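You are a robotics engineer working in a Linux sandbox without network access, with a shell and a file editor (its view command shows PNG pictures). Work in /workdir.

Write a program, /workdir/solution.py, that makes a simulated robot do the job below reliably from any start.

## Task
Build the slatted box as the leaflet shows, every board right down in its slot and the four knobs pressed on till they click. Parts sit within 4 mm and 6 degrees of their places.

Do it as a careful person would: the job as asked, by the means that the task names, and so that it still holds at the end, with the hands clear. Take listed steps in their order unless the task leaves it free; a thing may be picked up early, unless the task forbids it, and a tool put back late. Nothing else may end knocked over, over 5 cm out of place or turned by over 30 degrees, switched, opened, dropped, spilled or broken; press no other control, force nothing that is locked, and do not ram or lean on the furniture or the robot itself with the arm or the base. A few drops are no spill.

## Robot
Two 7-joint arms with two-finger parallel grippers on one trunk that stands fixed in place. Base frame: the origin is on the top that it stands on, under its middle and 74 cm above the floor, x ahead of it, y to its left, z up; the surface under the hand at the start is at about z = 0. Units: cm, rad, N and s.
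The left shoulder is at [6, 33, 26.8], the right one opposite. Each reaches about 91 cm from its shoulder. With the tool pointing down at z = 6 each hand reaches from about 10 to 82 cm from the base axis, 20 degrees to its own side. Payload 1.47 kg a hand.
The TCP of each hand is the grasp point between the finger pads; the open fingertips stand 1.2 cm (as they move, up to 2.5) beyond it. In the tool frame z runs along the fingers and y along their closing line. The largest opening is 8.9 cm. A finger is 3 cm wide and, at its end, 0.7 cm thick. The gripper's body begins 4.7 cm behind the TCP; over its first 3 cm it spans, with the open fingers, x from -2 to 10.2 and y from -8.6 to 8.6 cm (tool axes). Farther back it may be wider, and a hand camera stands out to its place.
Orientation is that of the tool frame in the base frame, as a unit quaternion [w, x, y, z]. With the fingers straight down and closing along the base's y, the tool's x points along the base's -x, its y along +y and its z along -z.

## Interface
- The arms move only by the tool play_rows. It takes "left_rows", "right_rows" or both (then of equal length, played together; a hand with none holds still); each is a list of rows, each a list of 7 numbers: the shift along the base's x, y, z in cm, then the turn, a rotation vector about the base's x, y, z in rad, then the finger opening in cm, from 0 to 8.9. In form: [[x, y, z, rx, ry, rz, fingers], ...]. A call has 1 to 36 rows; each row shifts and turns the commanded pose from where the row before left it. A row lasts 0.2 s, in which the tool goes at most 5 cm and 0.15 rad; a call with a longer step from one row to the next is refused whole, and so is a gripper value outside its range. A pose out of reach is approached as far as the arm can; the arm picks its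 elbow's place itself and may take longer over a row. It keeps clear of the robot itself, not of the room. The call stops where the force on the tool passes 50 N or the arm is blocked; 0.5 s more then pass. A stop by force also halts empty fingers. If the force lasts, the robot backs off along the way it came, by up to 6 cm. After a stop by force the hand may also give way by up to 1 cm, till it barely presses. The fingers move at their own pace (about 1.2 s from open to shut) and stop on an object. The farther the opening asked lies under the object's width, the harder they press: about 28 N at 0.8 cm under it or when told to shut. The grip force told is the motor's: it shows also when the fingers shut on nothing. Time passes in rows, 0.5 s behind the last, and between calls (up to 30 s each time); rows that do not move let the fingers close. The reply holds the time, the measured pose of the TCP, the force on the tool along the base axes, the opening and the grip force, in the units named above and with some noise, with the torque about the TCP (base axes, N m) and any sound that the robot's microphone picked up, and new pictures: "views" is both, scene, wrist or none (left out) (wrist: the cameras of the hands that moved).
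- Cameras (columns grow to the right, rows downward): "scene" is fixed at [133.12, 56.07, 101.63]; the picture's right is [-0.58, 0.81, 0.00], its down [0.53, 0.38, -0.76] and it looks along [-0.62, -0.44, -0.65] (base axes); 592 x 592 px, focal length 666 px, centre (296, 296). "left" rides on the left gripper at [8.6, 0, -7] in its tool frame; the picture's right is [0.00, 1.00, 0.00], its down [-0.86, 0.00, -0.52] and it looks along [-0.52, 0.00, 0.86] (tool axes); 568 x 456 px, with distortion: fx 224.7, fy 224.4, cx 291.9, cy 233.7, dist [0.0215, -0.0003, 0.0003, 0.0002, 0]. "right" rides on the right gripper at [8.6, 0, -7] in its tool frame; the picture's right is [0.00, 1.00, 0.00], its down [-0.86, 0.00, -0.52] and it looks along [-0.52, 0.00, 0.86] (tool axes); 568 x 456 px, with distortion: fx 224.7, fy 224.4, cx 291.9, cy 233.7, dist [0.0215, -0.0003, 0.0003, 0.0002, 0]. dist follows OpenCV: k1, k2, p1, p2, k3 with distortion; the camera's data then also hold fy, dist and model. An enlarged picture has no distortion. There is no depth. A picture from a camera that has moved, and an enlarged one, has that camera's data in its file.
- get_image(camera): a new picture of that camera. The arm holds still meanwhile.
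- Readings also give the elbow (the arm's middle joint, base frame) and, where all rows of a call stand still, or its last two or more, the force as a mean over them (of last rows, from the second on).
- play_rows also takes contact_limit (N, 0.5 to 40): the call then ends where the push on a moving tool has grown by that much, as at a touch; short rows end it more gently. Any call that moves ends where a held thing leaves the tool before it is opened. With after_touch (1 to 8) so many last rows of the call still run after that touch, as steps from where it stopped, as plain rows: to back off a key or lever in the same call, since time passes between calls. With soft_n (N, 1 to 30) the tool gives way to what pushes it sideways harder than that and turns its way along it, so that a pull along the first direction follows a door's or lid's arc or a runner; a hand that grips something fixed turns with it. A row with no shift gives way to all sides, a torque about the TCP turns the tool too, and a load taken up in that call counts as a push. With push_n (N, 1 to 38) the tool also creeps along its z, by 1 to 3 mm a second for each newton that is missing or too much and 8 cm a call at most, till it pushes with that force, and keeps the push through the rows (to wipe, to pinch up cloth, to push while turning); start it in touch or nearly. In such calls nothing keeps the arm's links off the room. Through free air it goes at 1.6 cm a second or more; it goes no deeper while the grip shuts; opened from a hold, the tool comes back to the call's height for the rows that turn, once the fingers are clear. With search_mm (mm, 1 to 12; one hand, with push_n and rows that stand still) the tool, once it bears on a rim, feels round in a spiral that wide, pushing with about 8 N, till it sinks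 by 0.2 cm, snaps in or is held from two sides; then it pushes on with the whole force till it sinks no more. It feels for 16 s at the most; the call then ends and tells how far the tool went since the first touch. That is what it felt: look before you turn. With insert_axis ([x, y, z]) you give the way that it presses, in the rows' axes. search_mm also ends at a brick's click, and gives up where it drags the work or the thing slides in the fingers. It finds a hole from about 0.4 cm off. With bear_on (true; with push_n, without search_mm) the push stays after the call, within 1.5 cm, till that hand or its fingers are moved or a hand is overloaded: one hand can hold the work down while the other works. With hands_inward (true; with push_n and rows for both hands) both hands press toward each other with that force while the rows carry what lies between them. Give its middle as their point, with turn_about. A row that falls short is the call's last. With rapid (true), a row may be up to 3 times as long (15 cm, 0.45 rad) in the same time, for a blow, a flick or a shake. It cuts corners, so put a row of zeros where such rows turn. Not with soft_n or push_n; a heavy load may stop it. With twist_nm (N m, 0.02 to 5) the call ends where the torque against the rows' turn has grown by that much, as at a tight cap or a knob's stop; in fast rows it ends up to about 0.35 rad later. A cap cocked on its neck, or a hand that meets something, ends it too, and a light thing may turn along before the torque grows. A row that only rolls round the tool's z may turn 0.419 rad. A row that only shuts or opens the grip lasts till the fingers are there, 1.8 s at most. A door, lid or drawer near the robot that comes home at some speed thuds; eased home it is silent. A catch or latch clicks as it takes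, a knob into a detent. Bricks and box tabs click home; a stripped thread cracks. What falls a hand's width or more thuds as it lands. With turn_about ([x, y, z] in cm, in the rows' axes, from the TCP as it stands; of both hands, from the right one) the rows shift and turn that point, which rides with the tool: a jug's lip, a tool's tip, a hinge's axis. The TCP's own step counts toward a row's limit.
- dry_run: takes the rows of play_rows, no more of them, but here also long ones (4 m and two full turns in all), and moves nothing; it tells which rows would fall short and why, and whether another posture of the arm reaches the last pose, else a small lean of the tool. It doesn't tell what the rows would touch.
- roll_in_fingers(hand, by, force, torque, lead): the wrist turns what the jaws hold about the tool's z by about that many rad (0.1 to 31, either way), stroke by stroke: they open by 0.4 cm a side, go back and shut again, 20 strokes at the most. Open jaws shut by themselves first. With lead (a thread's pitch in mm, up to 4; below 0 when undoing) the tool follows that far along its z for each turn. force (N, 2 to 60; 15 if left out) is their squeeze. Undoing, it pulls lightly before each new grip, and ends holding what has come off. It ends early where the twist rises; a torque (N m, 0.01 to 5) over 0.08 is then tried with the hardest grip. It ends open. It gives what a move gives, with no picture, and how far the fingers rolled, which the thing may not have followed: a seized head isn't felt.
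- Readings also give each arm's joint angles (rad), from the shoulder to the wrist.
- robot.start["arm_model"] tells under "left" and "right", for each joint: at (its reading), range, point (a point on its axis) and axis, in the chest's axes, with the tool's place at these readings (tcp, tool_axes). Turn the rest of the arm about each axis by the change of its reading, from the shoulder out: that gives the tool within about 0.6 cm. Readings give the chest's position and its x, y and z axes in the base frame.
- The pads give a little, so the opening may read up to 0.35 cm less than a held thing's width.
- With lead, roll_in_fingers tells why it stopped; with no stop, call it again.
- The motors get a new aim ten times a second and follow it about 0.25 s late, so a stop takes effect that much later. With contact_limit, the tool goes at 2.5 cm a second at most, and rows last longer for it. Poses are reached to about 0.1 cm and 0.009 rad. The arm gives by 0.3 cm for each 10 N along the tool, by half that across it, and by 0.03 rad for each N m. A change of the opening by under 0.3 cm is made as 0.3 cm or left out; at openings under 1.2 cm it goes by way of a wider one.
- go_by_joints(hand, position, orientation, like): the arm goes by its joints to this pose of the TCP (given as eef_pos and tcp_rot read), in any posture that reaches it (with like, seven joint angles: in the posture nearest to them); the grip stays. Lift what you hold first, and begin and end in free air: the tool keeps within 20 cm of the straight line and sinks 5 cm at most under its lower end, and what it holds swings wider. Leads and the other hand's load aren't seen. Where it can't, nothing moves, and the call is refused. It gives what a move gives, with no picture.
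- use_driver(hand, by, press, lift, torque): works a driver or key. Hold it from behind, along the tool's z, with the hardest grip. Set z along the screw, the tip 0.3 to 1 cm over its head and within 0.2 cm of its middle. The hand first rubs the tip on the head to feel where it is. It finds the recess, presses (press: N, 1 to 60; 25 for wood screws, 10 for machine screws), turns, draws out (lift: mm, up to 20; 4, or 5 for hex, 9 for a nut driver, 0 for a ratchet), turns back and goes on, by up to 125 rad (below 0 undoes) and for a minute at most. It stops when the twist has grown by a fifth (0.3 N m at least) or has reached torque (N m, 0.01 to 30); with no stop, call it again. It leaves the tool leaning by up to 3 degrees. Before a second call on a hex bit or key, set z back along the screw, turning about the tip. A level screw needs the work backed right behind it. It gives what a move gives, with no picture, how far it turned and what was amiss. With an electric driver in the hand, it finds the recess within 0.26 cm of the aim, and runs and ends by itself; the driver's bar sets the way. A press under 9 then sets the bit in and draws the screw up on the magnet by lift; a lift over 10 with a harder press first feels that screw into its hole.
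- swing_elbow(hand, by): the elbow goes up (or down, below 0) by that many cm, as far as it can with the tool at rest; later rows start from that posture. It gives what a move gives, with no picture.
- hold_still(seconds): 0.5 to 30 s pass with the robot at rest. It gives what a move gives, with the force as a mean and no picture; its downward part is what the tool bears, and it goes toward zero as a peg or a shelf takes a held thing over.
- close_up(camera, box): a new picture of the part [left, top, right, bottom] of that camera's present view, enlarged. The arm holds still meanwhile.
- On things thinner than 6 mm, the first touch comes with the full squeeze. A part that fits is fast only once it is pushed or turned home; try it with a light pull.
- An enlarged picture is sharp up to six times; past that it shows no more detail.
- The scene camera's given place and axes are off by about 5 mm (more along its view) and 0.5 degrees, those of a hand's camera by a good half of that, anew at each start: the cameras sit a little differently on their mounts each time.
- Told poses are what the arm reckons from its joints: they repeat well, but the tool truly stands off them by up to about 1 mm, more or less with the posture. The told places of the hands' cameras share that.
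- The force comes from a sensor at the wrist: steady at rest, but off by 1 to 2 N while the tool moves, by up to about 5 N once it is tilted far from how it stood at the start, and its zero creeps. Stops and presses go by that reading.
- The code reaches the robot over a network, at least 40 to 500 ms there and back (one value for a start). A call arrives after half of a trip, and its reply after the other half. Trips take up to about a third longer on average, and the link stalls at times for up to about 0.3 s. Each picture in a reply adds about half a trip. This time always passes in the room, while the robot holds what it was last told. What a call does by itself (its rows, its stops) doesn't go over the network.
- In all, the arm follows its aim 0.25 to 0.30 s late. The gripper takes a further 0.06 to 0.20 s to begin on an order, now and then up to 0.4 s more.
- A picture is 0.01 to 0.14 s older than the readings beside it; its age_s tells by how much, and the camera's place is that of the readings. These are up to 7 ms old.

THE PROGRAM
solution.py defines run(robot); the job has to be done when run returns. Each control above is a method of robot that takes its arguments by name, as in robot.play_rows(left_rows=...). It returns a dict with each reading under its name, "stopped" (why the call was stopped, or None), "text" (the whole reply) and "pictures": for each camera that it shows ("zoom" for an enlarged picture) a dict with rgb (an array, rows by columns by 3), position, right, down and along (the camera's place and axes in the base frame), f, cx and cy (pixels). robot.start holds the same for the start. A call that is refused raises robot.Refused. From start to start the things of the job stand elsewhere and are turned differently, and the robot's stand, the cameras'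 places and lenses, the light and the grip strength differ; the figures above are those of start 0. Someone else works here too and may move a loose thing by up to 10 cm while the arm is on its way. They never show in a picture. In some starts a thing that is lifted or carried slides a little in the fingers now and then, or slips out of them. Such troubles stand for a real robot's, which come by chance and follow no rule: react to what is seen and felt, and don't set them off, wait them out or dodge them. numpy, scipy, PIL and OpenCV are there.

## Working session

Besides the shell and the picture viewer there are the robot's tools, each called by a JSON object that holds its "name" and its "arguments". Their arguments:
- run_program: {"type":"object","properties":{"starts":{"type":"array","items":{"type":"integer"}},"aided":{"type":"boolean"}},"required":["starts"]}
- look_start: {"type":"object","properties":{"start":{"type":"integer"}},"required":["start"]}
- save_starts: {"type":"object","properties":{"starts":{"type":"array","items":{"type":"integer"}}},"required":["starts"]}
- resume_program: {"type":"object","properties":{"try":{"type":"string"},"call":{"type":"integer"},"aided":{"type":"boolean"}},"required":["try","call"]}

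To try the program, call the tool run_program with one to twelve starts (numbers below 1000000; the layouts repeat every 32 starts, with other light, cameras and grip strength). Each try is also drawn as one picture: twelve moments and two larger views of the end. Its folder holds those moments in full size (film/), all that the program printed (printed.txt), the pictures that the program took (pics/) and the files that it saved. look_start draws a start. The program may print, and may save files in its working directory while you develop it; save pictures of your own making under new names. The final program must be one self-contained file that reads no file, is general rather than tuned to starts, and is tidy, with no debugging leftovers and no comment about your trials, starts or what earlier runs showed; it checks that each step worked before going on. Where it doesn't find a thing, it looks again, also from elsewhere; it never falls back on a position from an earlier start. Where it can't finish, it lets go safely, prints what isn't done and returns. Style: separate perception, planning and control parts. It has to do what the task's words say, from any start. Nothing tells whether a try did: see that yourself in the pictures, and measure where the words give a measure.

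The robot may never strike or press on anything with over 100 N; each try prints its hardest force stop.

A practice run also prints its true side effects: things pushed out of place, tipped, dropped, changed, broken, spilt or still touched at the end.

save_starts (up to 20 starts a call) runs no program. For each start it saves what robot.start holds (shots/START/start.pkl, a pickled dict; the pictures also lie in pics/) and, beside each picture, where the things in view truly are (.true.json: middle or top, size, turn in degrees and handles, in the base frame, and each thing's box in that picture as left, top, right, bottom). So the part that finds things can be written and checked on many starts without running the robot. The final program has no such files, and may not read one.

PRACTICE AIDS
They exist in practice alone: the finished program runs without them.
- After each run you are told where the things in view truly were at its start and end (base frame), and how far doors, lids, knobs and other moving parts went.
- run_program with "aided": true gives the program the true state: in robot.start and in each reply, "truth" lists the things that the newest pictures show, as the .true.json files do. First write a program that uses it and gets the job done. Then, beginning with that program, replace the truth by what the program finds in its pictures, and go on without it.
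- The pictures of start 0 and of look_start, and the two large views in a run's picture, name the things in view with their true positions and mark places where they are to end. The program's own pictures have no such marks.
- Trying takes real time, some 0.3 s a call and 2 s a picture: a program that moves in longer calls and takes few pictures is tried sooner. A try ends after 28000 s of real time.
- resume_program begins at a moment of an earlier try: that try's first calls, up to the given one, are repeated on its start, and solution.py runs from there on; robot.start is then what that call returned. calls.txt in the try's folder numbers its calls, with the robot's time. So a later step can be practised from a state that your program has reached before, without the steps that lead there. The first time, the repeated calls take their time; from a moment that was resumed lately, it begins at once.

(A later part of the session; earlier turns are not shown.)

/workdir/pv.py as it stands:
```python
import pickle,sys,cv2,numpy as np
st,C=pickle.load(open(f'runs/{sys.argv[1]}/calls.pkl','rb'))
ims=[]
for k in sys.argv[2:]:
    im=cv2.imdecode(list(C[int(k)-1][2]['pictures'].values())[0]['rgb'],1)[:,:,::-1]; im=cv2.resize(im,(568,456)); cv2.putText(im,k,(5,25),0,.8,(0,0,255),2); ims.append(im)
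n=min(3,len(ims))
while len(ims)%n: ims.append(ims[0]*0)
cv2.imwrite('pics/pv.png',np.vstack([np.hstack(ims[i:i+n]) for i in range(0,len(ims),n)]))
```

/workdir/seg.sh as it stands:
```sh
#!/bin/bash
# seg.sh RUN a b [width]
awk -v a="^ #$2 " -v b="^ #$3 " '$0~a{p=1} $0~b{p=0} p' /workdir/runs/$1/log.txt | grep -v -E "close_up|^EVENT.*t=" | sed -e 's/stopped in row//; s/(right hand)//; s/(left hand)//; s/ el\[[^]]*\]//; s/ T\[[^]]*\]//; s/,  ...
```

```bash
cd /workdir && ./seg.sh 022_start79 513 519 230; ./seg.sh 022_start79 721 732 200; python pv.py 022_start79 $(grep -E "^ #(51[3-6]) close_up" runs/022_start79/log.txt | awk '{print substr($1,2)}') 511 512
```

```text
 #513 r 14x[0.11,-1.23,-3.51] g4.5  -> [41.5,-18.28,21.48] F[-0.2,0.2,0.3] op 4.44/0 
 #514 r 14x[0.12,-1.23,-3.5] g4.5  -> [41.61,-19.41,17.95] F[-0.2,0.5,0.3] op 4.44/0 
   fit knob(1) mv [0.08,-0.03,-0.01] rot [-0.0,0.0,-0.8] met 10/10=1.00 at [41.64,-19.59,-0.01] -78.0 ERR [0.1,0.02,-0.06] yaw 0.0 tilt 0/0.0
 #516 r 10x[0.01,-0.12,-9.81] g4.5  -> [41.67,-19.5,8.2] F[-0.1,0.0,0.3] op 4.44/0 
 #517 r 12x[0.0,0.0,-5.5] g4.5 {'cl': 6} -> [41.74,-19.44,3.85] F[-0.6,0.0,0.9] op 4.44/0  12 : TOUCH
 #518 r 10x[-0.1,-0.15,14.15] g4.5  -> [41.55,-19.69,18.03] F[-0.2,0.2,0.0] op 4.44/0 
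EVENT #518 seize ['','knob','',''] -> False
 #721 r 13x[0.04,-1.05,-3.36] g4.5  -> [41.61,-19.51,17.97] F[-0.4,0.2,0.5] op 4.44/0 
   fit knob(1) mv [0.06,-0.06,-0.01] rot [-0.0,0.0,2.97] met 10/10=1.00 at [41.62,-19.6,-0.01] -72.9 ERR [0.1,-0.01,-0.06] yaw 0.0 tilt 0/0.0
 #723 r 10x[-0.02,-0.08,-9.81] g4.5  -> [41.57,-19.57,8.16] F[-0.7,0.4,0.7] op 4.44/0 
 #724 r 12x[0.0,0.0,-5.5] g4.5 {'cl': 6} -> [41.69,-19.59,3.0] F[-0.8,0.3,1.4] op 4.44/0  12 : TOUCH
 #725 r 3x[0.0,0.0,0.35] g4.5  -> [41.59,-19.59,3.36] F[-0.7,0.5,0.5] op 4.44/0 
 #726 r 1x[0.0,0.0,0.0] g0.0  -> [41.59,-19.6,3.4] F[-0.5,0.4,1.6] op 2.77/25 
 #727 r 13x[0.0,0.0,15.33] g0.0  -> [41.57,-19.58,18.78] F[-0.5,0.7,0.7] op 2.77/25 
 #728 r 15x[0.91,5.13,-0.73] g0.0  -> [42.41,-14.43,18.01] F[-0.6,0.2,0.9] op 2.77/25 
   fit floor(15) mv [0.02,-0.09,0.04] rot [-0.22,-0.03,-0.04] met 201/229=0.88 at [50.18,-4.77,0.04] -158.6 ERR [-0.09,0.01,0.04] yaw -0.6 tilt 0/0.2
   align [-0.2,0.3,0.74] [0.27,-0.03,-0.03] 0.84
   fit knob(1) in hand mv [0.05,0.01,0.74] rot [-0.01,-0.15,-0.0] met 11/11=1.00 at [42.47,-14.44,14.59] 21.6 ERR [0.05,-0.06,-0.06] yaw 0.0 tilt 0/0.4 [[6.0,6.0],[4.0,4.0]]
 #731 r 4x[-0.01,-0.06,-1.77] g0.0  -> [42.43,-14.48,16.25] F[-0.3,0.4,0.2] op 2.77/25 
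```

View /workdir/pics/pv.png

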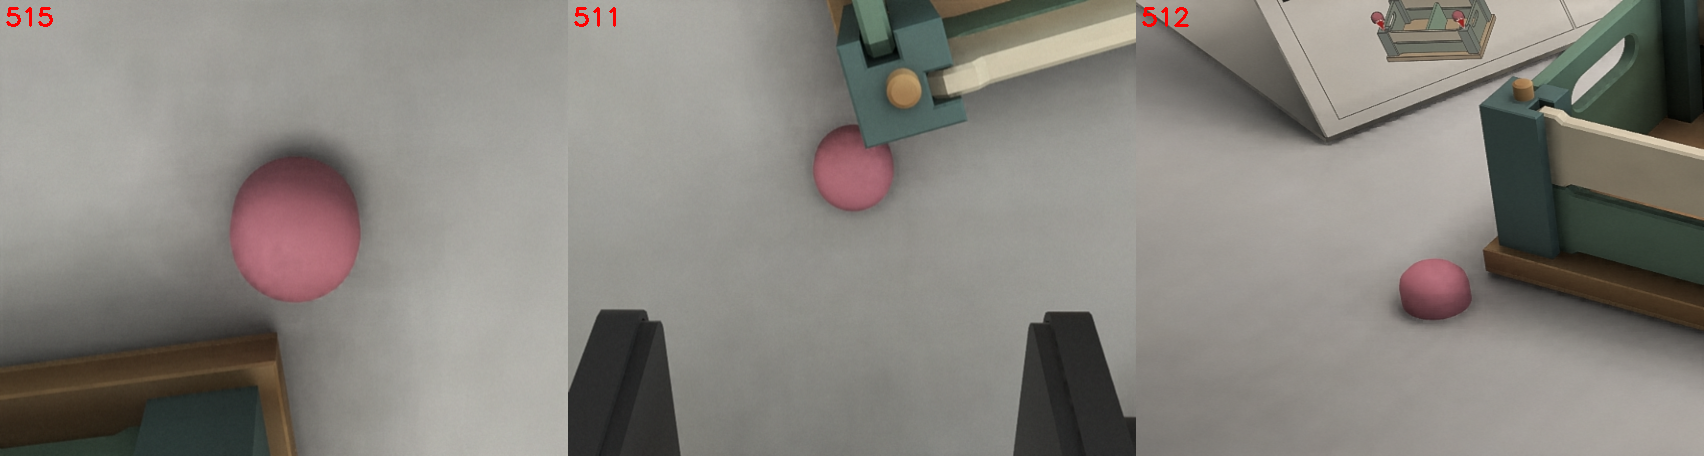

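```bash
cd /workdir && ./seg.sh 022_start78 158 168 200; ./seg.sh 022_start78 183 192 200 | grep -v fit;  ./seg.sh 022_start78 207 213 200| grep -v fit; ./seg.sh 022_start76 147 167 210; python pv.py 022_start78 157 180 204; cp pics/pv.png pics/a.png;  python pv.py 022_start76 146 159 160 161 169 170; python -c "
import cv2,numpy as np
cv2.imwrite('pics/a.png',cv2.resize(np.vstack([cv2.imread('pics/a.png'),cv2.imread('pics/pv.png')]),None,fx=.7,fy=.7))"
```

```text
 #158 l 10x[-2.17,-3.3,-0.49] g7.2  -> [59.99,24.19,24.49] F[0.0,-0.2,0.1] op 7.19/0 
   fit end board(1) mv [-0.1,-0.02,0.0] rot [1.04,0.04,1.14] met 95/100=0.95 at [57.51,22.59,1.41] 125.8 ERR [0.1,-0.08,-0.0] yaw -0.2 tilt 92/91.4 [[63.0,59.0],[38.0,36.0]]
 #161 l 13x[0.12,-0.1,-15.13] g7.2  -> [60.12,24.16,9.4] F[0.6,-0.1,0.0] op 7.19/0 
 #162 l 11x[-0.11,-0.08,-5.5] g7.2 {'cl': 6} -> [60.01,24.05,4.01] F[0.4,-0.1,1.4] op 7.19/0 
 #163 l 7x[0.0,0.0,-0.9] g7.2 {'cl': 3} -> [60.15,24.03,3.97] F[-0.2,0.2,1.5] op 7.19/0  3 : TOUCH
 #164 l 3x[0.0,0.0,0.35] g7.2  -> [60.0,23.99,4.36] F[0.3,0.0,0.0] op 7.19/0 
 #165 l 1x[0.0,0.0,0.0] g0.0  -> [60.15,24.12,4.62] F[0.4,-0.2,0.0] op 0.00/18  1 : the held thing left the tool; the commanded pose is now the measured one
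 #166 l 1x[0.0,0.0,0.0] g7.2  -> [60.22,24.12,4.69] F[0.3,-0.2,-0.1] op 7.25/0 
 #167 l 12x[0.23,0.2,19.85] g7.2  -> [60.41,24.36,24.49] F[0.7,0.2,-0.3] op 7.25/0 
EVENT #167 seize ['','end board','',''] -> False
 #185 l 13x[-0.28,-0.21,-14.98] g7.2  -> [60.23,24.38,9.54] F[0.3,-0.3,0.1] op 7.25/0 
 #186 l 12x[-0.2,-0.13,-5.49] g7.2 {'cl': 6} -> [60.0,24.25,4.06] F[0.3,-0.4,-0.1] op 7.25/0 
 #187 l 7x[0.0,0.0,-0.9] g7.2 {'cl': 3} -> [60.08,24.29,3.93] F[-0.2,-0.6,1.0] op 7.25/0  4 : TOUCH
 #188 l 3x[0.0,0.0,0.35] g7.2  -> [60.04,24.29,4.37] F[0.3,-0.2,0.1] op 7.25/0 
 #189 l 1x[0.0,0.0,0.0] g0.0  -> [60.08,24.28,4.52] F[0.1,0.0,4.2] op 0.00/22 
 #190 l 1x[0.0,0.0,0.0] g7.2  -> [60.1,24.24,4.48] F[0.2,-0.7,0.1] op 7.13/0 
 #191 l 13x[0.67,0.49,20.0] g7.2  -> [60.72,24.74,24.4] F[0.2,-0.6,0.3] op 7.13/0 
EVENT #191 seize ['','end board','',''] -> False
 #207 l 1x[0.0,0.0,0.0] g0.0 {'hand': 'left','by': 30} -> [62.88,25.96,24.5] F[0.5,-0.5,0.6] op 7.13/0 left hand out of reach,approached as far as the arm can: row 1
 #210 l 13x[-0.74,-0.5,-15.2] g7.2  -> [62.17,25.42,9.28] F[0.3,-0.4,0.2] op 7.13/0 
 #211 l 12x[-0.21,-0.12,-5.49] g7.2 {'cl': 6} -> [62.03,25.36,5.06] F[0.1,-0.4,1.3] op 7.13/0  12 : TOUCH
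 #212 l 12x[0.69,0.44,19.44] g7.2  -> [62.65,25.86,24.53] F[0.2,-0.5,-0.2] op 7.13/0 
EVENT #212 seize ['','end board','',''] -> False
 #147 l 10x[0.76,0.85,-0.54] g8.9  -> [54.08,15.63,24.53] F[0.1,-0.1,0.1] op 8.88/0 
   fit divider(1) mv [0.0,0.06,0.02] rot [0.12,0.13,0.22] met 73/73=0.99 at [49.19,16.07,0.43] -1.1 ERR [-0.0,-0.06,0.13] yaw -0.1 tilt 78/78.2 [[39.0,39.0],[34.0,34.0]]
 #150 l 14x[-0.09,-3.41,-16.3] g8.9  -> [53.92,12.29,8.21] F[0.4,0.3,-0.2] op 8.88/0 
 #151 l 12x[-0.02,-1.12,-5.38] g8.9 {'cl': 6} -> [53.94,11.15,2.81] F[0.7,0.0,0.2] op 8.88/0 
 #152 l 7x[0.0,0.0,-0.9] g8.9 {'cl': 3} -> [53.92,11.17,2.23] F[-0.2,0.1,0.3] op 8.88/0  7 : TOUCH
 #153 l 3x[0.0,0.0,0.35] g8.9  -> [53.92,11.15,2.55] F[0.3,-0.1,0.1] op 8.88/0 
 #154 l 1x[0.0,0.0,0.0] g0.0  -> [53.92,11.16,2.57] F[0.4,-0.2,0.3] op 7.99/28 
 #155 l 17x[0.1,4.51,21.67] g0.0  -> [54.15,15.7,24.25] F[0.7,-0.3,-0.7] op 7.99/28 
 #156 l 7x[-3.62,-14.15,2.17] g0.0  -> [50.45,1.55,26.35] F[-0.2,0.2,-0.5] op 7.99/28 
 #157 r 15x[9.63,41.42,2.56] g2.3  -> [45.59,-8.56,34.56] F[-0.4,-0.6,0.1] op 2.32/0 
 #158 l 1x[0.0,0.0,0.0] g0.0  -> [50.49,1.56,26.37] F[-0.1,0.2,0.0] op 7.99/27 
   fit divider(1) mv [0.01,-0.11,-0.1] rot [0.55,0.31,-0.05] met 2/55=0.03 at [45.59,4.29,21.61] 0.3 ERR [-3.28,4.54,-0.06] yaw -71.7 tilt 47/45.6
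EVENT #161 refit ['','divider'] -> False
 #162 r 7x[0.08,3.12,-3.36] g2.3  -> [45.69,-5.46,31.17] F[-0.2,-0.7,0.3] op 2.32/0 
 #163 r 11x[-0.01,3.88,-3.9] g2.3 {'cl': 6} -> [45.67,-1.61,27.4] F[-0.9,-0.9,0.2] op 2.32/0 
 #164 r 1x[0.0,0.0,0.0] g0.0  -> [45.65,-1.6,27.4] F[-0.5,-0.8,0.1] op 0.00/21 
 #165 r 1x[0.0,0.0,0.0] g2.3  -> [45.65,-1.61,27.39] F[-0.8,-0.7,0.2] op 2.28/0 
 #166 r 7x[0.02,-6.33,6.34] g2.3  -> [45.64,-7.9,33.72] F[-0.4,-0.8,0.2] op 2.28/0 
EVENT #166 seize ['','divider','',''] -> False
```

View /workdir/pics/a.png

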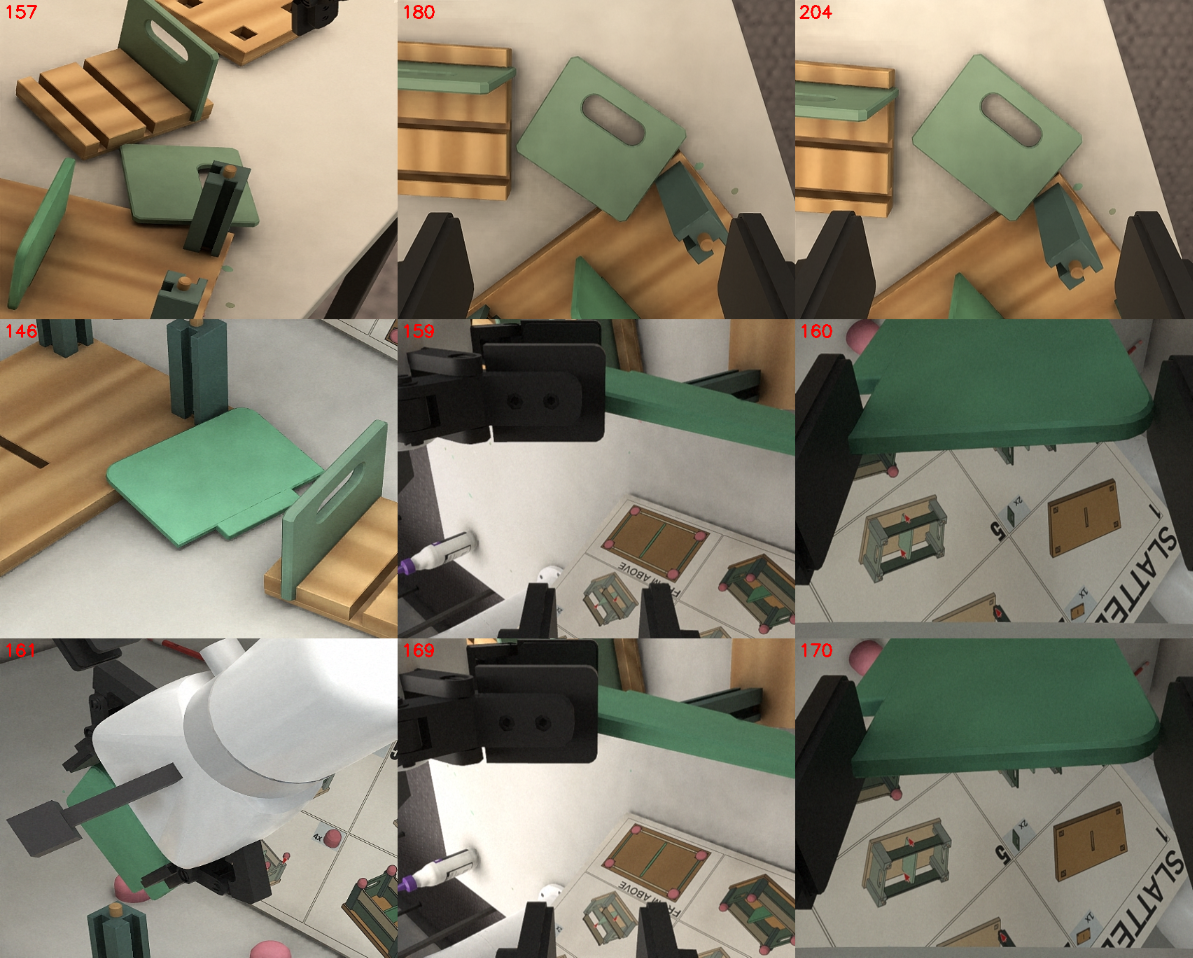

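```bash
cd /workdir && ./seg.sh 022_start87 147 179 170 | grep -v "^   " | cut -c1-170; ./seg.sh 022_start82 436 443 200
```

```text
 #147 l 12x[-14.74,28.35,7.01] g6.6  -> [35.9,50.0,32.09] F[-0.3,-0.7,-0.1] op 6.57/0 
 #148 l 1x[0.0,0.0,0.0] g0.0 {'hand': 'left','by': 30} -> [35.93,50.0,32.02] F[-0.3,-0.6,0.1] op 6.57/0 left hand out of reach,approached as far as the arm can: row 1
 #149 r 14x[6.18,35.86,-3.77] g7.2  -> [42.26,-14.12,28.26] F[-0.3,0.3,0.6] op 7.19/0 
 #150 r 14x[6.14,35.86,-3.77] g7.2  -> [48.28,21.83,24.52] F[0.6,0.6,1.5] op 7.19/0 
 #151 r 1x[0.0,0.0,0.0] g0.0 {'hand': 'right','by': 30} -> [48.34,21.77,24.49] F[0.7,0.3,1.4] op 7.19/0 right hand out of reach,approached as far as the arm can: row 1
 #154 r 13x[-0.03,-0.24,-14.97] g7.2  -> [48.32,21.58,9.59] F[0.8,0.4,1.5] op 7.19/0 
 #155 r 11x[-0.01,-0.07,-5.5] g7.2 {'cl': 6} -> [48.37,21.46,4.11] F[1.0,0.7,1.5] op 7.19/0 
 #156 r 7x[0.0,0.0,-0.9] g7.2 {'cl': 3} -> [48.36,21.43,3.16] F[0.7,0.6,2.0] op 7.19/0 
 #157 r 1x[0.0,0.0,0.0] g0.0  -> [48.33,21.46,3.17] F[0.6,0.6,1.7] op 5.61/28 
 #158 r 16x[0.03,0.26,20.48] g0.0  -> [48.35,21.68,23.72] F[1.1,0.2,1.3] op 5.61/27 
 #159 r 14x[1.16,-12.7,1.44] g0.0  -> [48.68,17.17,24.13] F[0.2,0.9,1.3] op 5.61/28 right hand out of reach,approached as far as the arm can: row 6 (row 6: the arm is str
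 #160 r 21x[1.91,-19.86,2.32] g0.0  -> [48.63,17.08,24.19] F[0.5,0.9,1.5] op 5.61/27 right hand out of reach,approached as far as the arm can: row 1 (row 1: the arm is st
 #161 l 15x[3.83,-24.18,-3.45] g2.3  -> [38.96,35.49,30.29] F[6.3,29.4,7.9] op 2.28/0 left hand out of reach,approached as far as the arm can: row 10 (row 10: the arm wou
 #162 l 20x[4.63,-33.86,-5.17] g2.3  -> [38.92,35.36,30.26] F[6.4,27.4,7.0] op 2.28/0 left hand out of reach,approached as far as the arm can: row 1 (row 1: the arm would
 #163 r 1x[0.0,0.0,0.0] g0.0  -> [50.05,18.16,24.42] F[-6.6,-27.5,-6.0] op 5.61/28 
 #167 l 10x[-2.92,14.64,1.74] g2.3  -> [35.59,48.63,31.43] F[-0.3,-0.6,0.1] op 2.28/0 
 #168 l 1x[0.0,0.0,0.0] g0.0 {'hand': 'left','by': 30} -> [35.59,48.61,31.44] F[-0.2,-0.6,0.2] op 2.28/0 left hand out of reach,approached as far as the arm can: row 1
 #169 r 12x[-3.02,2.92,0.04] g0.0  -> [48.55,17.01,24.17] F[0.3,0.7,1.5] op 5.61/27 right hand out of reach,approached as far as the arm can: row 1 (row 1: the arm is str
 #170 r 22x[-4.55,6.99,0.33] g0.0  -> [48.47,17.04,24.07] F[0.0,0.4,1.0] op 5.61/27 right hand out of reach,approached as far as the arm can: row 1 (row 1: the arm is str
 #171 r 36x[0.0,0.0,-17.64] g0.0 {'cl': 4} -> [48.52,17.02,10.93] F[0.2,0.8,2.5] op 5.61/28  29 : TOUCH
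 #172 r 1x[0.0,0.0,0.0] g7.2  -> [48.52,17.02,10.92] F[0.3,0.6,1.7] op 7.19/0 
 #173 r 9x[0.0,0.0,13.57] g7.2  -> [48.33,17.02,24.43] F[-0.3,1.0,1.3] op 7.19/0 
 #174 l 3x[0.41,1.39,0.56] g2.3  -> [35.96,49.98,31.95] F[-0.2,-0.6,0.1] op 2.28/0 
 #175 l 1x[0.0,0.0,0.0] g0.0 {'hand': 'left','by': 30} -> [35.96,49.98,32.01] F[-0.1,-0.6,0.0] op 2.28/0 left hand out of reach,approached as far as the arm can: row 1
 #176 r 12x[-6.16,-33.51,3.78] g7.2  -> [42.32,-16.55,28.26] F[-0.4,0.1,0.1] op 7.19/0 
 #177 r 12x[-6.23,-33.49,3.77] g7.2  -> [36.03,-50.05,32.02] F[-0.1,-0.3,0.1] op 7.19/0 
 #178 r 1x[0.0,0.0,0.0] g0.0 {'hand': 'right','by': 30} -> [36.06,-49.96,32.0] F[0.0,-0.5,0.0] op 7.19/0 right hand out of reach,approached as far as the arm can: row 1
 #437 r 13x[-0.96,2.22,-0.0] g4.5  -> [57.2,-11.19,24.93] F[0.6,0.1,-0.2] op 4.51/0 
 #438 r 12x[-0.91,2.0,0.03] g4.5  -> [56.34,-9.29,24.99] F[1.0,0.9,-0.1] op 4.51/0 
   fit floor(16) mv [0.02,-0.05,0.08] rot [-0.08,-0.02,0.18] met 527/632=0.83 at [56.54,-11.57,0.08] -167.6 ERR [-0.14,-0.0,0.08] yaw 0.4 tilt 0/0.1 [[306.0,258.0],[326.0,268.0]]
   fit end board(1) mv [-0.0,-0.08,-0.13] rot [0.16,-0.17,0.14] met 58/61=0.94 at [45.74,-13.95,1.74] -77.4 ERR [-0.05,0.04,-0.06] yaw 0.6 tilt 0/0.2 [[21.0,20.0],[41.0,38.0]]
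NOTE #440 misfit ['','end board'] -> 0.16
   fit divider(1) mv [-0.07,-0.09,-0.27] rot [-0.46,-0.05,-0.15] met 51/51=0.99 at [56.43,-11.52,0.4] -77.7 ERR [-0.07,0.09,-0.2] yaw 0.3 tilt 0/0.5 [[26.0,26.0],[25.0,25.0]]
NOTE #440 misfit ['','divider'] -> 0.29
   fit end board(1) mv [-0.08,-0.04,-0.06] rot [0.05,-0.29,-0.21] met 58/71=0.82 at [67.31,-9.27,1.81] 102.2 ERR [-0.05,-0.22,0.01] yaw 0.2 tilt 0/0.4 [[30.0,25.0],[41.0,32.0]]
NOTE #440 misfit ['','end board'] -> 0.13
   fit cream slat(1) mv [-0.0,0.06,-0.08] rot [-0.02,-0.14,-0.09] met 32/61=0.53 at [55.13,-5.19,6.4] 12.4 ERR [0.03,0.0,0.0] yaw 0.4 tilt 0/0.1 [[30.0,20.0],[31.0,13.0]]
EVENT #440 misfit ['','cream slat'] -> inf
   fit cream slat(1) mv [-0.0,-0.1,-0.11] rot [-0.51,0.02,0.07] met 64/71=0.90 at [57.96,-18.0,6.36] 12.5 ERR [0.06,0.01,-0.04] yaw -0.5 tilt 0/0.4 [[49.0,43.0],[22.0,21.0]]
NOTE #440 misfit ['','cream slat'] -> 0.13
   fit knob(1) mv [-0.02,-0.0,-0.06] rot [0.02,-0.06,0.0] met 15/15=1.00 at [47.41,-19.95,11.21] 12.4 ERR [0.12,0.02,-0.04] yaw 0.0 tilt 0/0.1 [[11.0,11.0],[5.0,5.0]]
NOTE #440 misfit ['','knob'] -> 0.06
   fit knob(1) mv [-0.01,0.0,-0.05] rot [0.03,0.03,-0.01] met 19/19=1.00 at [68.32,-15.33,11.21] 12.4 ERR [0.13,0.04,-0.04] yaw 0.0 tilt 0/0.1 [[10.0,10.0],[9.0,9.0]]
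NOTE #440 misfit ['','knob'] -> 0.05
   fit knob(1) mv [0.01,0.03,-0.08] rot [-0.06,-0.02,0.01] met 21/21=0.98 at [65.65,-3.19,11.19] 27.5 ERR [0.19,0.03,-0.06] yaw 0.0 tilt 0/0.0 [[11.0,10.0],[10.0,10.0]]
NOTE #440 misfit ['','knob'] -> 0.09
   fit knob(1) mv [-0.01,0.03,0.0] rot [-0.05,0.01,-0.0] met 11/11=1.00 at [44.74,-7.81,11.29] 27.4 ERR [0.17,0.02,0.04] yaw 0.0 tilt 0/0.0 [[0.0,0.0],[11.0,11.0]]
NOTE #440 misfit ['','knob'] -> 0.04
 #441 r 9x[-10.14,-20.37,3.5] g4.5  -> [46.11,-29.66,28.51] F[0.5,0.4,-0.1] op 4.51/0 
 #442 r 9x[-10.13,-20.36,3.5] g4.5  -> [35.97,-49.99,32.01] F[0.2,0.4,0.0] op 4.51/0 
```

```bash
cd /workdir && wc -l src/*.py && cat src/a_geometry.py src/b_kit.py
```

```text
  171 src/a_geometry.py
  215 src/b_kit.py
  546 src/c_perception.py
  432 src/d_planning.py
  177 src/e_control.py
  436 src/f_job.py
 1977 total
"""Builds the slatted box: posts, divider, end boards, green slats, cream slats, knobs.

Lengths are in cm, angles in degrees unless said otherwise; poses are 4x4 matrices in the base frame.
The parts of this file: geometry, the kit, perception, planning, control, the job.
"""
import itertools
from contextlib import suppress
from dataclasses import dataclass, field, replace
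from functools import cached_property, lru_cache

import cv2
import numpy as np
from scipy.ndimage import gaussian_filter1d
from scipy.spatial import ConvexHull
from scipy.spatial.distance import cdist
from scipy.spatial.transform import Rotation


# ======================================================================================================
# Geometry
# ======================================================================================================

def wrap(angle):
    return (angle + 180.0) % 360.0 - 180.0


def unit(vector):
    return vector / np.linalg.norm(vector)


def frame(position=(0, 0, 0), yaw=0.0, pitch=0.0, roll=0.0):
    pose = np.eye(4)
    pose[:3, :3] = Rotation.from_euler("ZYX", [yaw, pitch, roll], degrees=True).as_matrix()
    pose[:3, 3] = position
    return pose


def small_motion(step):
    """The pose of a shift step[:3] and a turn step[3:] (a rotation vector, rad)."""
    pose = np.eye(4)
    pose[:3, :3] = Rotation.from_rotvec(step[3:]).as_matrix()
    pose[:3, 3] = step[:3]
    return pose


def inverse(pose):
    return np.linalg.inv(pose)


def apply(pose, points):
    return np.asarray(points, float) @ pose[:3, :3].T + pose[:3, 3]


def shifted(pose, shift):
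    moved = pose.copy()
    moved[:3, 3] += shift
    return moved


def at_height(pose, z):
    return shifted(pose, (0, 0, z - pose[2, 3]))


def yaw_of(pose):
    return np.degrees(np.arctan2(pose[1, 0], pose[0, 0]))


def lean_of(pose):
    return np.degrees(np.arccos(np.clip(pose[2, 2], -1, 1)))


def step_between(first, second):
    """The shift and the turn (a rotation vector, rad), in the base's axes, from one pose to another."""
    return np.r_[(second - first)[:3, 3], Rotation.from_matrix(second[:3, :3] @ first[:3, :3].T).as_rotvec()]


def is_near(first, second, distance, angle):
    step = step_between(first, second)
    return np.linalg.norm(step[:3]) < distance and np.degrees(np.linalg.norm(step[3:])) < angle


def stepped(pose, step):
    moved = shifted(pose, step[:3])
    moved[:3, :3] = Rotation.from_rotvec(step[3:]).as_matrix() @ pose[:3, :3]
    return moved


def tool_pose(position, heading, tilt=0.0, roll=0.0):
    """The tool pointing down with its camera toward `heading`, the fingers tilted that way and rolled across it."""
    return frame(position, heading, roll=roll) @ frame(pitch=-tilt, roll=180.0)


def heading_of(tool):
    return np.degrees(np.arctan2(tool[0, 1], -tool[1, 1]))


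def tilt_of(tool):
    return np.degrees(np.arctan2(tool[2, 0], -tool[2, 2]))


def roll_of(tool):
    return np.degrees(np.arcsin(np.clip(-tool[2, 1], -1, 1)))


class Solid:
    """A convex body of one colour; its skin is a set of points spread over it."""

    def __init__(self, corners, colour):
        hull = ConvexHull(np.asarray(corners, float))
        self.corners = hull.points[hull.vertices]
        self.planes = np.unique(np.round(hull.equations, 6), axis=0)
        self.colour = colour
        self.centre = (self.corners.min(0) + self.corners.max(0)) / 2
        self.radius = np.linalg.norm(self.corners - self.centre, axis=1).max()
        ribs = {tuple(sorted(pair)) for face in hull.simplices for pair in itertools.combinations(face, 2)}
        skin = np.vstack([np.linspace(a, b, 2 + int(np.linalg.norm(b - a) / 0.6))
                          for a, b in hull.points[sorted(ribs)]])
        self.skin = skin[np.unique(np.round(skin / 0.4), axis=0, return_index=True)[1]]

    @property
    def marks(self):
        """Points just under the skin, which show in its colour even if the body is a little off."""
        return self.skin + 0.35 * np.tanh(self.centre - self.skin)

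    def distance(self, points):
        """How far points lie outside the nearest face; below zero inside."""
        return (points @ self.planes[:, :3].T + self.planes[:, 3]).max(1)

    def entry(self, origin, rays):
        """How far unit rays go from the origin till they meet the body; infinite where they miss it."""
        depth = np.full(len(rays), np.inf)
        offset = self.centre - origin
        near = np.flatnonzero(offset @ offset - np.maximum(rays @ offset, 0) ** 2 <= self.radius ** 2)
        if len(near):
            slope = rays[near] @ self.planes[:, :3].T
            slope[np.abs(slope) < 1e-9] = 1e-9
            reach = -(self.planes[:, :3] @ origin + self.planes[:, 3]) / slope
            enter = np.where(slope < 0, reach, -np.inf).max(1)
            leave = np.where(slope > 0, reach, np.inf).min(1)
            depth[near] = np.where((enter < leave) & (enter > 0), enter, np.inf)
        return depth


def block(xs, ys, zs, colour, top_bevel=0.0):
    corners = [(x, y, z) for x in xs for y in ys for z in (zs[0], zs[1] - top_bevel)]
    corners += [(x, y, zs[1]) for x in (xs[0] + top_bevel, xs[1] - top_bevel)
                for y in (ys[0] + top_bevel, ys[1] - top_bevel)]
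    return Solid(corners, colour)


def turned(profile, colour, sides=24):
    """A body of revolution about z from (radius, z) pairs."""
    angles = np.linspace(0, 2 * np.pi, sides, endpoint=False)
    return Solid([(r * np.cos(a), r * np.sin(a), z) for r, z in profile for a in angles], colour)


def plank(outline, colour, thickness=0.7, bevel=0.15):
    """A board in the xz plane with bevelled edges, from its convex outline (counter-clockwise)."""
    outline = np.asarray(outline, float)
    along = np.roll(outline, -1, 0) - outline
    inward = np.column_stack([-along[:, 1], along[:, 0]]) / np.linalg.norm(along, axis=1)[:, None]
    before = np.roll(inward, 1, 0)
    face = outline + bevel * (inward + before) / (1 + (inward * before).sum(1))[:, None]
    return Solid([(x, side * y, z) for ring, y in ((outline, thickness / 2 - bevel), (face, thickness / 2))
                  for x, z in ring for side in (-1, 1)], colour)


def clipped_rectangle(xs, zs, cut):
    (x0, x1), (z0, z1) = xs, zs
    return [(x0 + cut, z0), (x1 - cut, z0), (x1, z0 + cut), (x1, z1 - cut),
            (x1 - cut, z1), (x0 + cut, z1), (x0, z1 - cut), (x0, z0 + cut)]


# ======================================================================================================
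# The kit: shapes of the parts (origin under the middle, x along them) and their places in the box
# ======================================================================================================

FLOOR_TOP = 1.8
MORTISE_X, MORTISE_Y = 10.7, 6.2
GROOVE_OFFSET = 0.28          # the grooves lie this far outward of the middle of a post
POST_TENON, POST_TOP, PIN_TOP = 1.2, 10.6, 11.5
POST_LENGTH = POST_TOP - POST_TENON
DIVIDER_TENON = 1.2
BOARD_HEIGHT, SLAT_HEIGHT, THICKNESS = 9.2, 4.6, 0.7
POST_WIDTH, KNOB_WIDTH = 2.6, 2.9
CORNERS = ((-1, -1, 0), (1, -1, 90), (1, 1, 180), (-1, 1, 270))   # with the yaw that faces the grooves in


def post_shape(grooved):
    sections = [((-1.3, 1.3), (-1.3, 1.3))]
    if grooved:
        sections = [((-1.3, 0.6), (-1.3, 0.6)), ((-1.3, 1.3), (-1.3, -0.7)), ((-1.3, -0.7), (-1.3, 1.3)),
                    ((0.15, 1.3), (0.15, 1.3))]
    return [block(xs, ys, (POST_TENON, POST_TOP), "teal", 0.06) for xs, ys in sections] + [
        turned([(0.4, POST_TOP), (0.4, PIN_TOP - 0.12), (0.3, PIN_TOP)], "wood"),
        block((-0.69, 0.69), (-0.69, 0.69), (0, POST_TENON), "tenon")]


def divider_shape():
    arc = [(4.7 + 1.2 * np.cos(a), 8.0 + 1.2 * np.sin(a)) for a in np.linspace(0, np.pi / 2, 6)]
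    outline = [(-5.9, DIVIDER_TENON), (5.9, DIVIDER_TENON)] + arc + [(-x, z) for x, z in arc[::-1]]
    return [plank(outline, "mint"), block((-2.97, 2.97), (-0.33, 0.33), (0, DIVIDER_TENON), "mint")]


def end_board_shape():
    """The board round its hand hole."""
    stiles = [plank(clipped_rectangle(xs, (0, BOARD_HEIGHT), 0.4), "sage") for xs in ((-5.5, -2.75), (2.75, 5.5))]
    return stiles + [plank([(-5, low), (5, low), (5, high), (-5, high)], "sage")
                     for low, high in ((0, 5.6), (7.7, BOARD_HEIGHT))]


def slat_shape(colour):
    ears = [plank(clipped_rectangle(xs, (0, SLAT_HEIGHT), 0.38), colour) for xs in ((-10, -8.45), (8.45, 10))]
    return ears + [plank([(-9.5, 0.3), (9.5, 0.3), (9.5, 4.3), (-9.5, 4.3)], colour)]


def leaflet_shape():
    """The sheet on its stand (origin in the middle of its foot, x out of it) and the larger prints on it."""
    slope = np.radians(60)

    def on_sheet(outline, colour, layer=0.0):
        return Solid([(layer + lift - up * np.cos(slope), across, up * np.sin(slope))
                      for across, up in outline for lift in (0.05, 0.1)], colour)

    def dot(across, up, radius):
        angles = np.linspace(0, 2 * np.pi, 10, endpoint=False)
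        return on_sheet(zip(across + radius * np.cos(angles), up + radius * np.sin(angles)), "pink", 0.1)

    sheet = Solid([(x, y, z) for x, z in ((0, 0), (-15.3, 26.6), (-16.0, 26.2), (-0.8, 0)) for y in (-21.3, 21.3)], "plain")
    return [sheet, block((-17, 0), (-21.3, 21.3), (0, 0.5), "plain"),
            on_sheet([(8.05, 1.0), (19.0, 1.0), (19.0, 8.05), (8.05, 8.05)], "wood"),
            on_sheet([(-15.9, 25.1), (-8.8, 22.3), (-11.5, 18.9), (-18.6, 22.0)], "wood"),
            dot(-8.0, 8.65, 0.8), dot(-1.9, 8.4, 0.45), dot(-3.75, 6.3, 0.45), dot(3.5, 6.3, 0.45),
            *(dot(across, up, 0.6) for across in (8.85, 18.15) for up in (1.85, 7.2))]


SHAPES = {
    "floor": [block((-12.5, 12.5), (-8, 8), (0, FLOOR_TOP), "wood")],
    "post": post_shape(grooved=True),
    "divider": divider_shape(),
    "end board": end_board_shape(),
    "green slat": slat_shape("sage"),
    "cream slat": slat_shape("cream"),
    "knob": [turned([(1.45, 0), (1.45, 1.45), (1.08, 2.0), (0.5, 2.3)], "pink")],
    "post holder": [block((-5.2, 5.2), (-5.2, 5.2), (0, 2.2), "wood")],
    "board holder": [block((-5, 5), (-6, 6), (0, 2.4), "wood")],
    "slat holder": [block((-6, 6), (-8, 8), (0, 2.4), "wood")],
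    "leaflet": leaflet_shape(),
}

PLAIN_POST = post_shape(grooved=False)    # stands for a post whose grooves haven't been seen yet


def square_rim(x, y, half_x, half_y):
    return [(x + sx * half_x, y + sy * half_y, FLOOR_TOP) for sx, sy, _ in CORNERS]


# The rims of the holes that show dark, counter-clockwise as seen from outside.
HOLES = {"floor": [square_rim(sx * MORTISE_X, sy * MORTISE_Y, 0.735, 0.735) for sx, sy, _ in CORNERS]
         + [square_rim(0, 0, 0.39, 3.03)],
         "knob": [[(0.44 * np.sin(angle), 0.44 * np.cos(angle), 0.08) for angle in np.arange(12) * np.pi / 6]]}

# How the parts come: for each holder the depth of its slots and what stands in them.
HOLDERS = {
    "post holder": (1.2, [("post", (x, y, 1.0)) for x in (-3.1, 3.1) for y in (-3.1, 3.1)]),
    "board holder": (1.6, [("end board", (0, -4.3, 0.8)), ("divider", (0, 0, 0.8)), ("end board", (0, 4.3, 0.8))]),
    "slat holder": (1.9, [("cream slat", (0, 6.3, 0.5)), ("green slat", (0, 2.1, 0.5)),
                          ("cream slat", (0, -2.1, 0.5)), ("green slat", (0, -6.3, 0.5))]),
}

# The leaflet's steps in their order: the kind of part, how deep it goes in, its places on the floor board.
STEPS = [
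    ("post", POST_TENON,
     [frame((sx * MORTISE_X, sy * MORTISE_Y, FLOOR_TOP - POST_TENON), yaw) for sx, sy, yaw in CORNERS]),
    ("divider", DIVIDER_TENON, [frame((0, 0, FLOOR_TOP - DIVIDER_TENON), 90)]),
    ("end board", POST_LENGTH, [frame((s * (MORTISE_X + GROOVE_OFFSET), 0, FLOOR_TOP), 90) for s in (-1, 1)]),
    ("green slat", POST_LENGTH, [frame((0, s * (MORTISE_Y + GROOVE_OFFSET), FLOOR_TOP)) for s in (-1, 1)]),
    ("cream slat", POST_LENGTH - SLAT_HEIGHT,
     [frame((0, s * (MORTISE_Y + GROOVE_OFFSET), FLOOR_TOP + SLAT_HEIGHT)) for s in (-1, 1)]),
    ("knob", PIN_TOP - POST_TOP,
     [frame((sx * MORTISE_X, sy * MORTISE_Y, FLOOR_TOP + POST_LENGTH)) for sx, sy, _ in CORNERS]),
]

# The turns about its upright axis that leave a part as it was.
SYMMETRY = {"post": (0,), "divider": (0, 180), "end board": (0, 180), "green slat": (0, 180),
            "cream slat": (0, 180), "knob": tuple(range(0, 360, 15))}
FITTING_TURNS = {**SYMMETRY, "post": (0, 90, 180, 270)}     # with which it goes into a slot at all


class Thing:
    """Something on the table or in a hand, and where it is believed to be; a part that has fallen has no seat."""

    def __init__(self, kind, pose, solids=None, seat=None):
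        self.kind = kind
        self.pose = pose
        self.solids = solids or SHAPES[kind]
        self.seat = seat

    @property
    def position(self):
        return self.pose[:3, 3]

    @property
    def middle(self):
        return apply(self.pose, (0, 0, self.height / 2))

    @property
    def height(self):
        return max(solid.corners[:, 2].max() for solid in self.solids)

    @property
    def support(self):
        """The holder or floor board that it stands in, if any."""
        return self.seat and self.seat.support

    def corners(self):
        return apply(self.pose, np.vstack([solid.corners for solid in self.solids]))

    def skin(self):
        return apply(self.pose, np.vstack([solid.skin for solid in self.solids]))

    def distance(self, points):
        local = apply(inverse(self.pose), points)
        return np.min([solid.distance(local) for solid in self.solids], axis=0)


def gap_between(moving, obstacles):
    """The least gap between a thing and obstacles, as far as it is under 3 cm."""
    gap, skin = 3.0, moving.skin()
    for obstacle in obstacles:
        other = obstacle.skin()
        low, high = np.maximum(skin.min(0), other.min(0)) - gap, np.minimum(skin.max(0), other.max(0)) + gap
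        for points, body in ((skin, obstacle), (other, moving)):
            near = ((points > low) & (points < high)).all(1)
            if near.any():
                gap = min(gap, body.distance(points[near]).min())
    return gap


@dataclass(eq=False)
class Seat:
    """A place for a part: in the frame of a support, or without one on the table."""
    kind: str
    place: np.ndarray
    support: Thing | None
    depth: float              # how deep the part goes in
    turns: tuple              # the turns with which it may go there
    setbacks: list = field(default_factory=list)      # the hands and tilts with which it didn't get in

    @property
    def pose(self):
        return self.place if self.support is None else self.support.pose @ self.place


def table_seat(pose):
    return Seat("knob", pose, None, 0.0, SYMMETRY["knob"])


def fingertip_reach(opening):
    """How far the fingertips stand beyond the TCP; the fingers swing on 5.5 cm links."""
    return np.sqrt(5.5 ** 2 - (opening / 2 - 0.89) ** 2) - 3.0


def fingertip_drop(opening, tilt):
    """How far the fingers' lowest corner is below the TCP."""
    return fingertip_reach(opening) * np.cos(np.radians(tilt)) + 1.62 * abs(np.sin(np.radians(tilt)))


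@lru_cache(None)
def hand_shape(opening):
    """The gripper with its camera and wrist, in the tool frame."""
    tip, inner = fingertip_reach(opening), opening / 2
    solids = [Solid([(x * depth, y * width, z) for depth, width, z in ((2.1, 5.0, -4.7), (3.8, 5.6, -14))
                     for x in (-1, 1) for y in (-1, 1)], "hand"),
              turned([(4.5, -14), (6.0, -20), (6.0, -32)], "hand", sides=10),
              block((-7, -3), (-2.5, 2.5), (-16, -10), "hand")]
    for side in (-1, 1):
        solids += [block((-1.62, 1.62), sorted((side * inner, side * (inner + 0.72))), (tip - 4.6, tip), "hand"),
                   block((-1.1, 1.1), sorted((side * inner, side * (inner + 1.42))), (tip - 4.6, tip - 1.25), "hand"),
                   Solid([(x, side * y, z) for x in (-1.75, 1.75)
                          for y, z in ((inner, tip - 4), (inner + 1.9, tip - 4), (inner + 4.4, tip - 6.2),
                                       (max(inner + 4.4, 6.8), -6.5), (5, -9), (1, -7), (inner, tip - 6))], "hand")]
    return solids


CAMERA_HOUSING = block((2.0, 10.7), (-1.8, 1.8), (-12, -6.0), "hand")     # with its bracket
```

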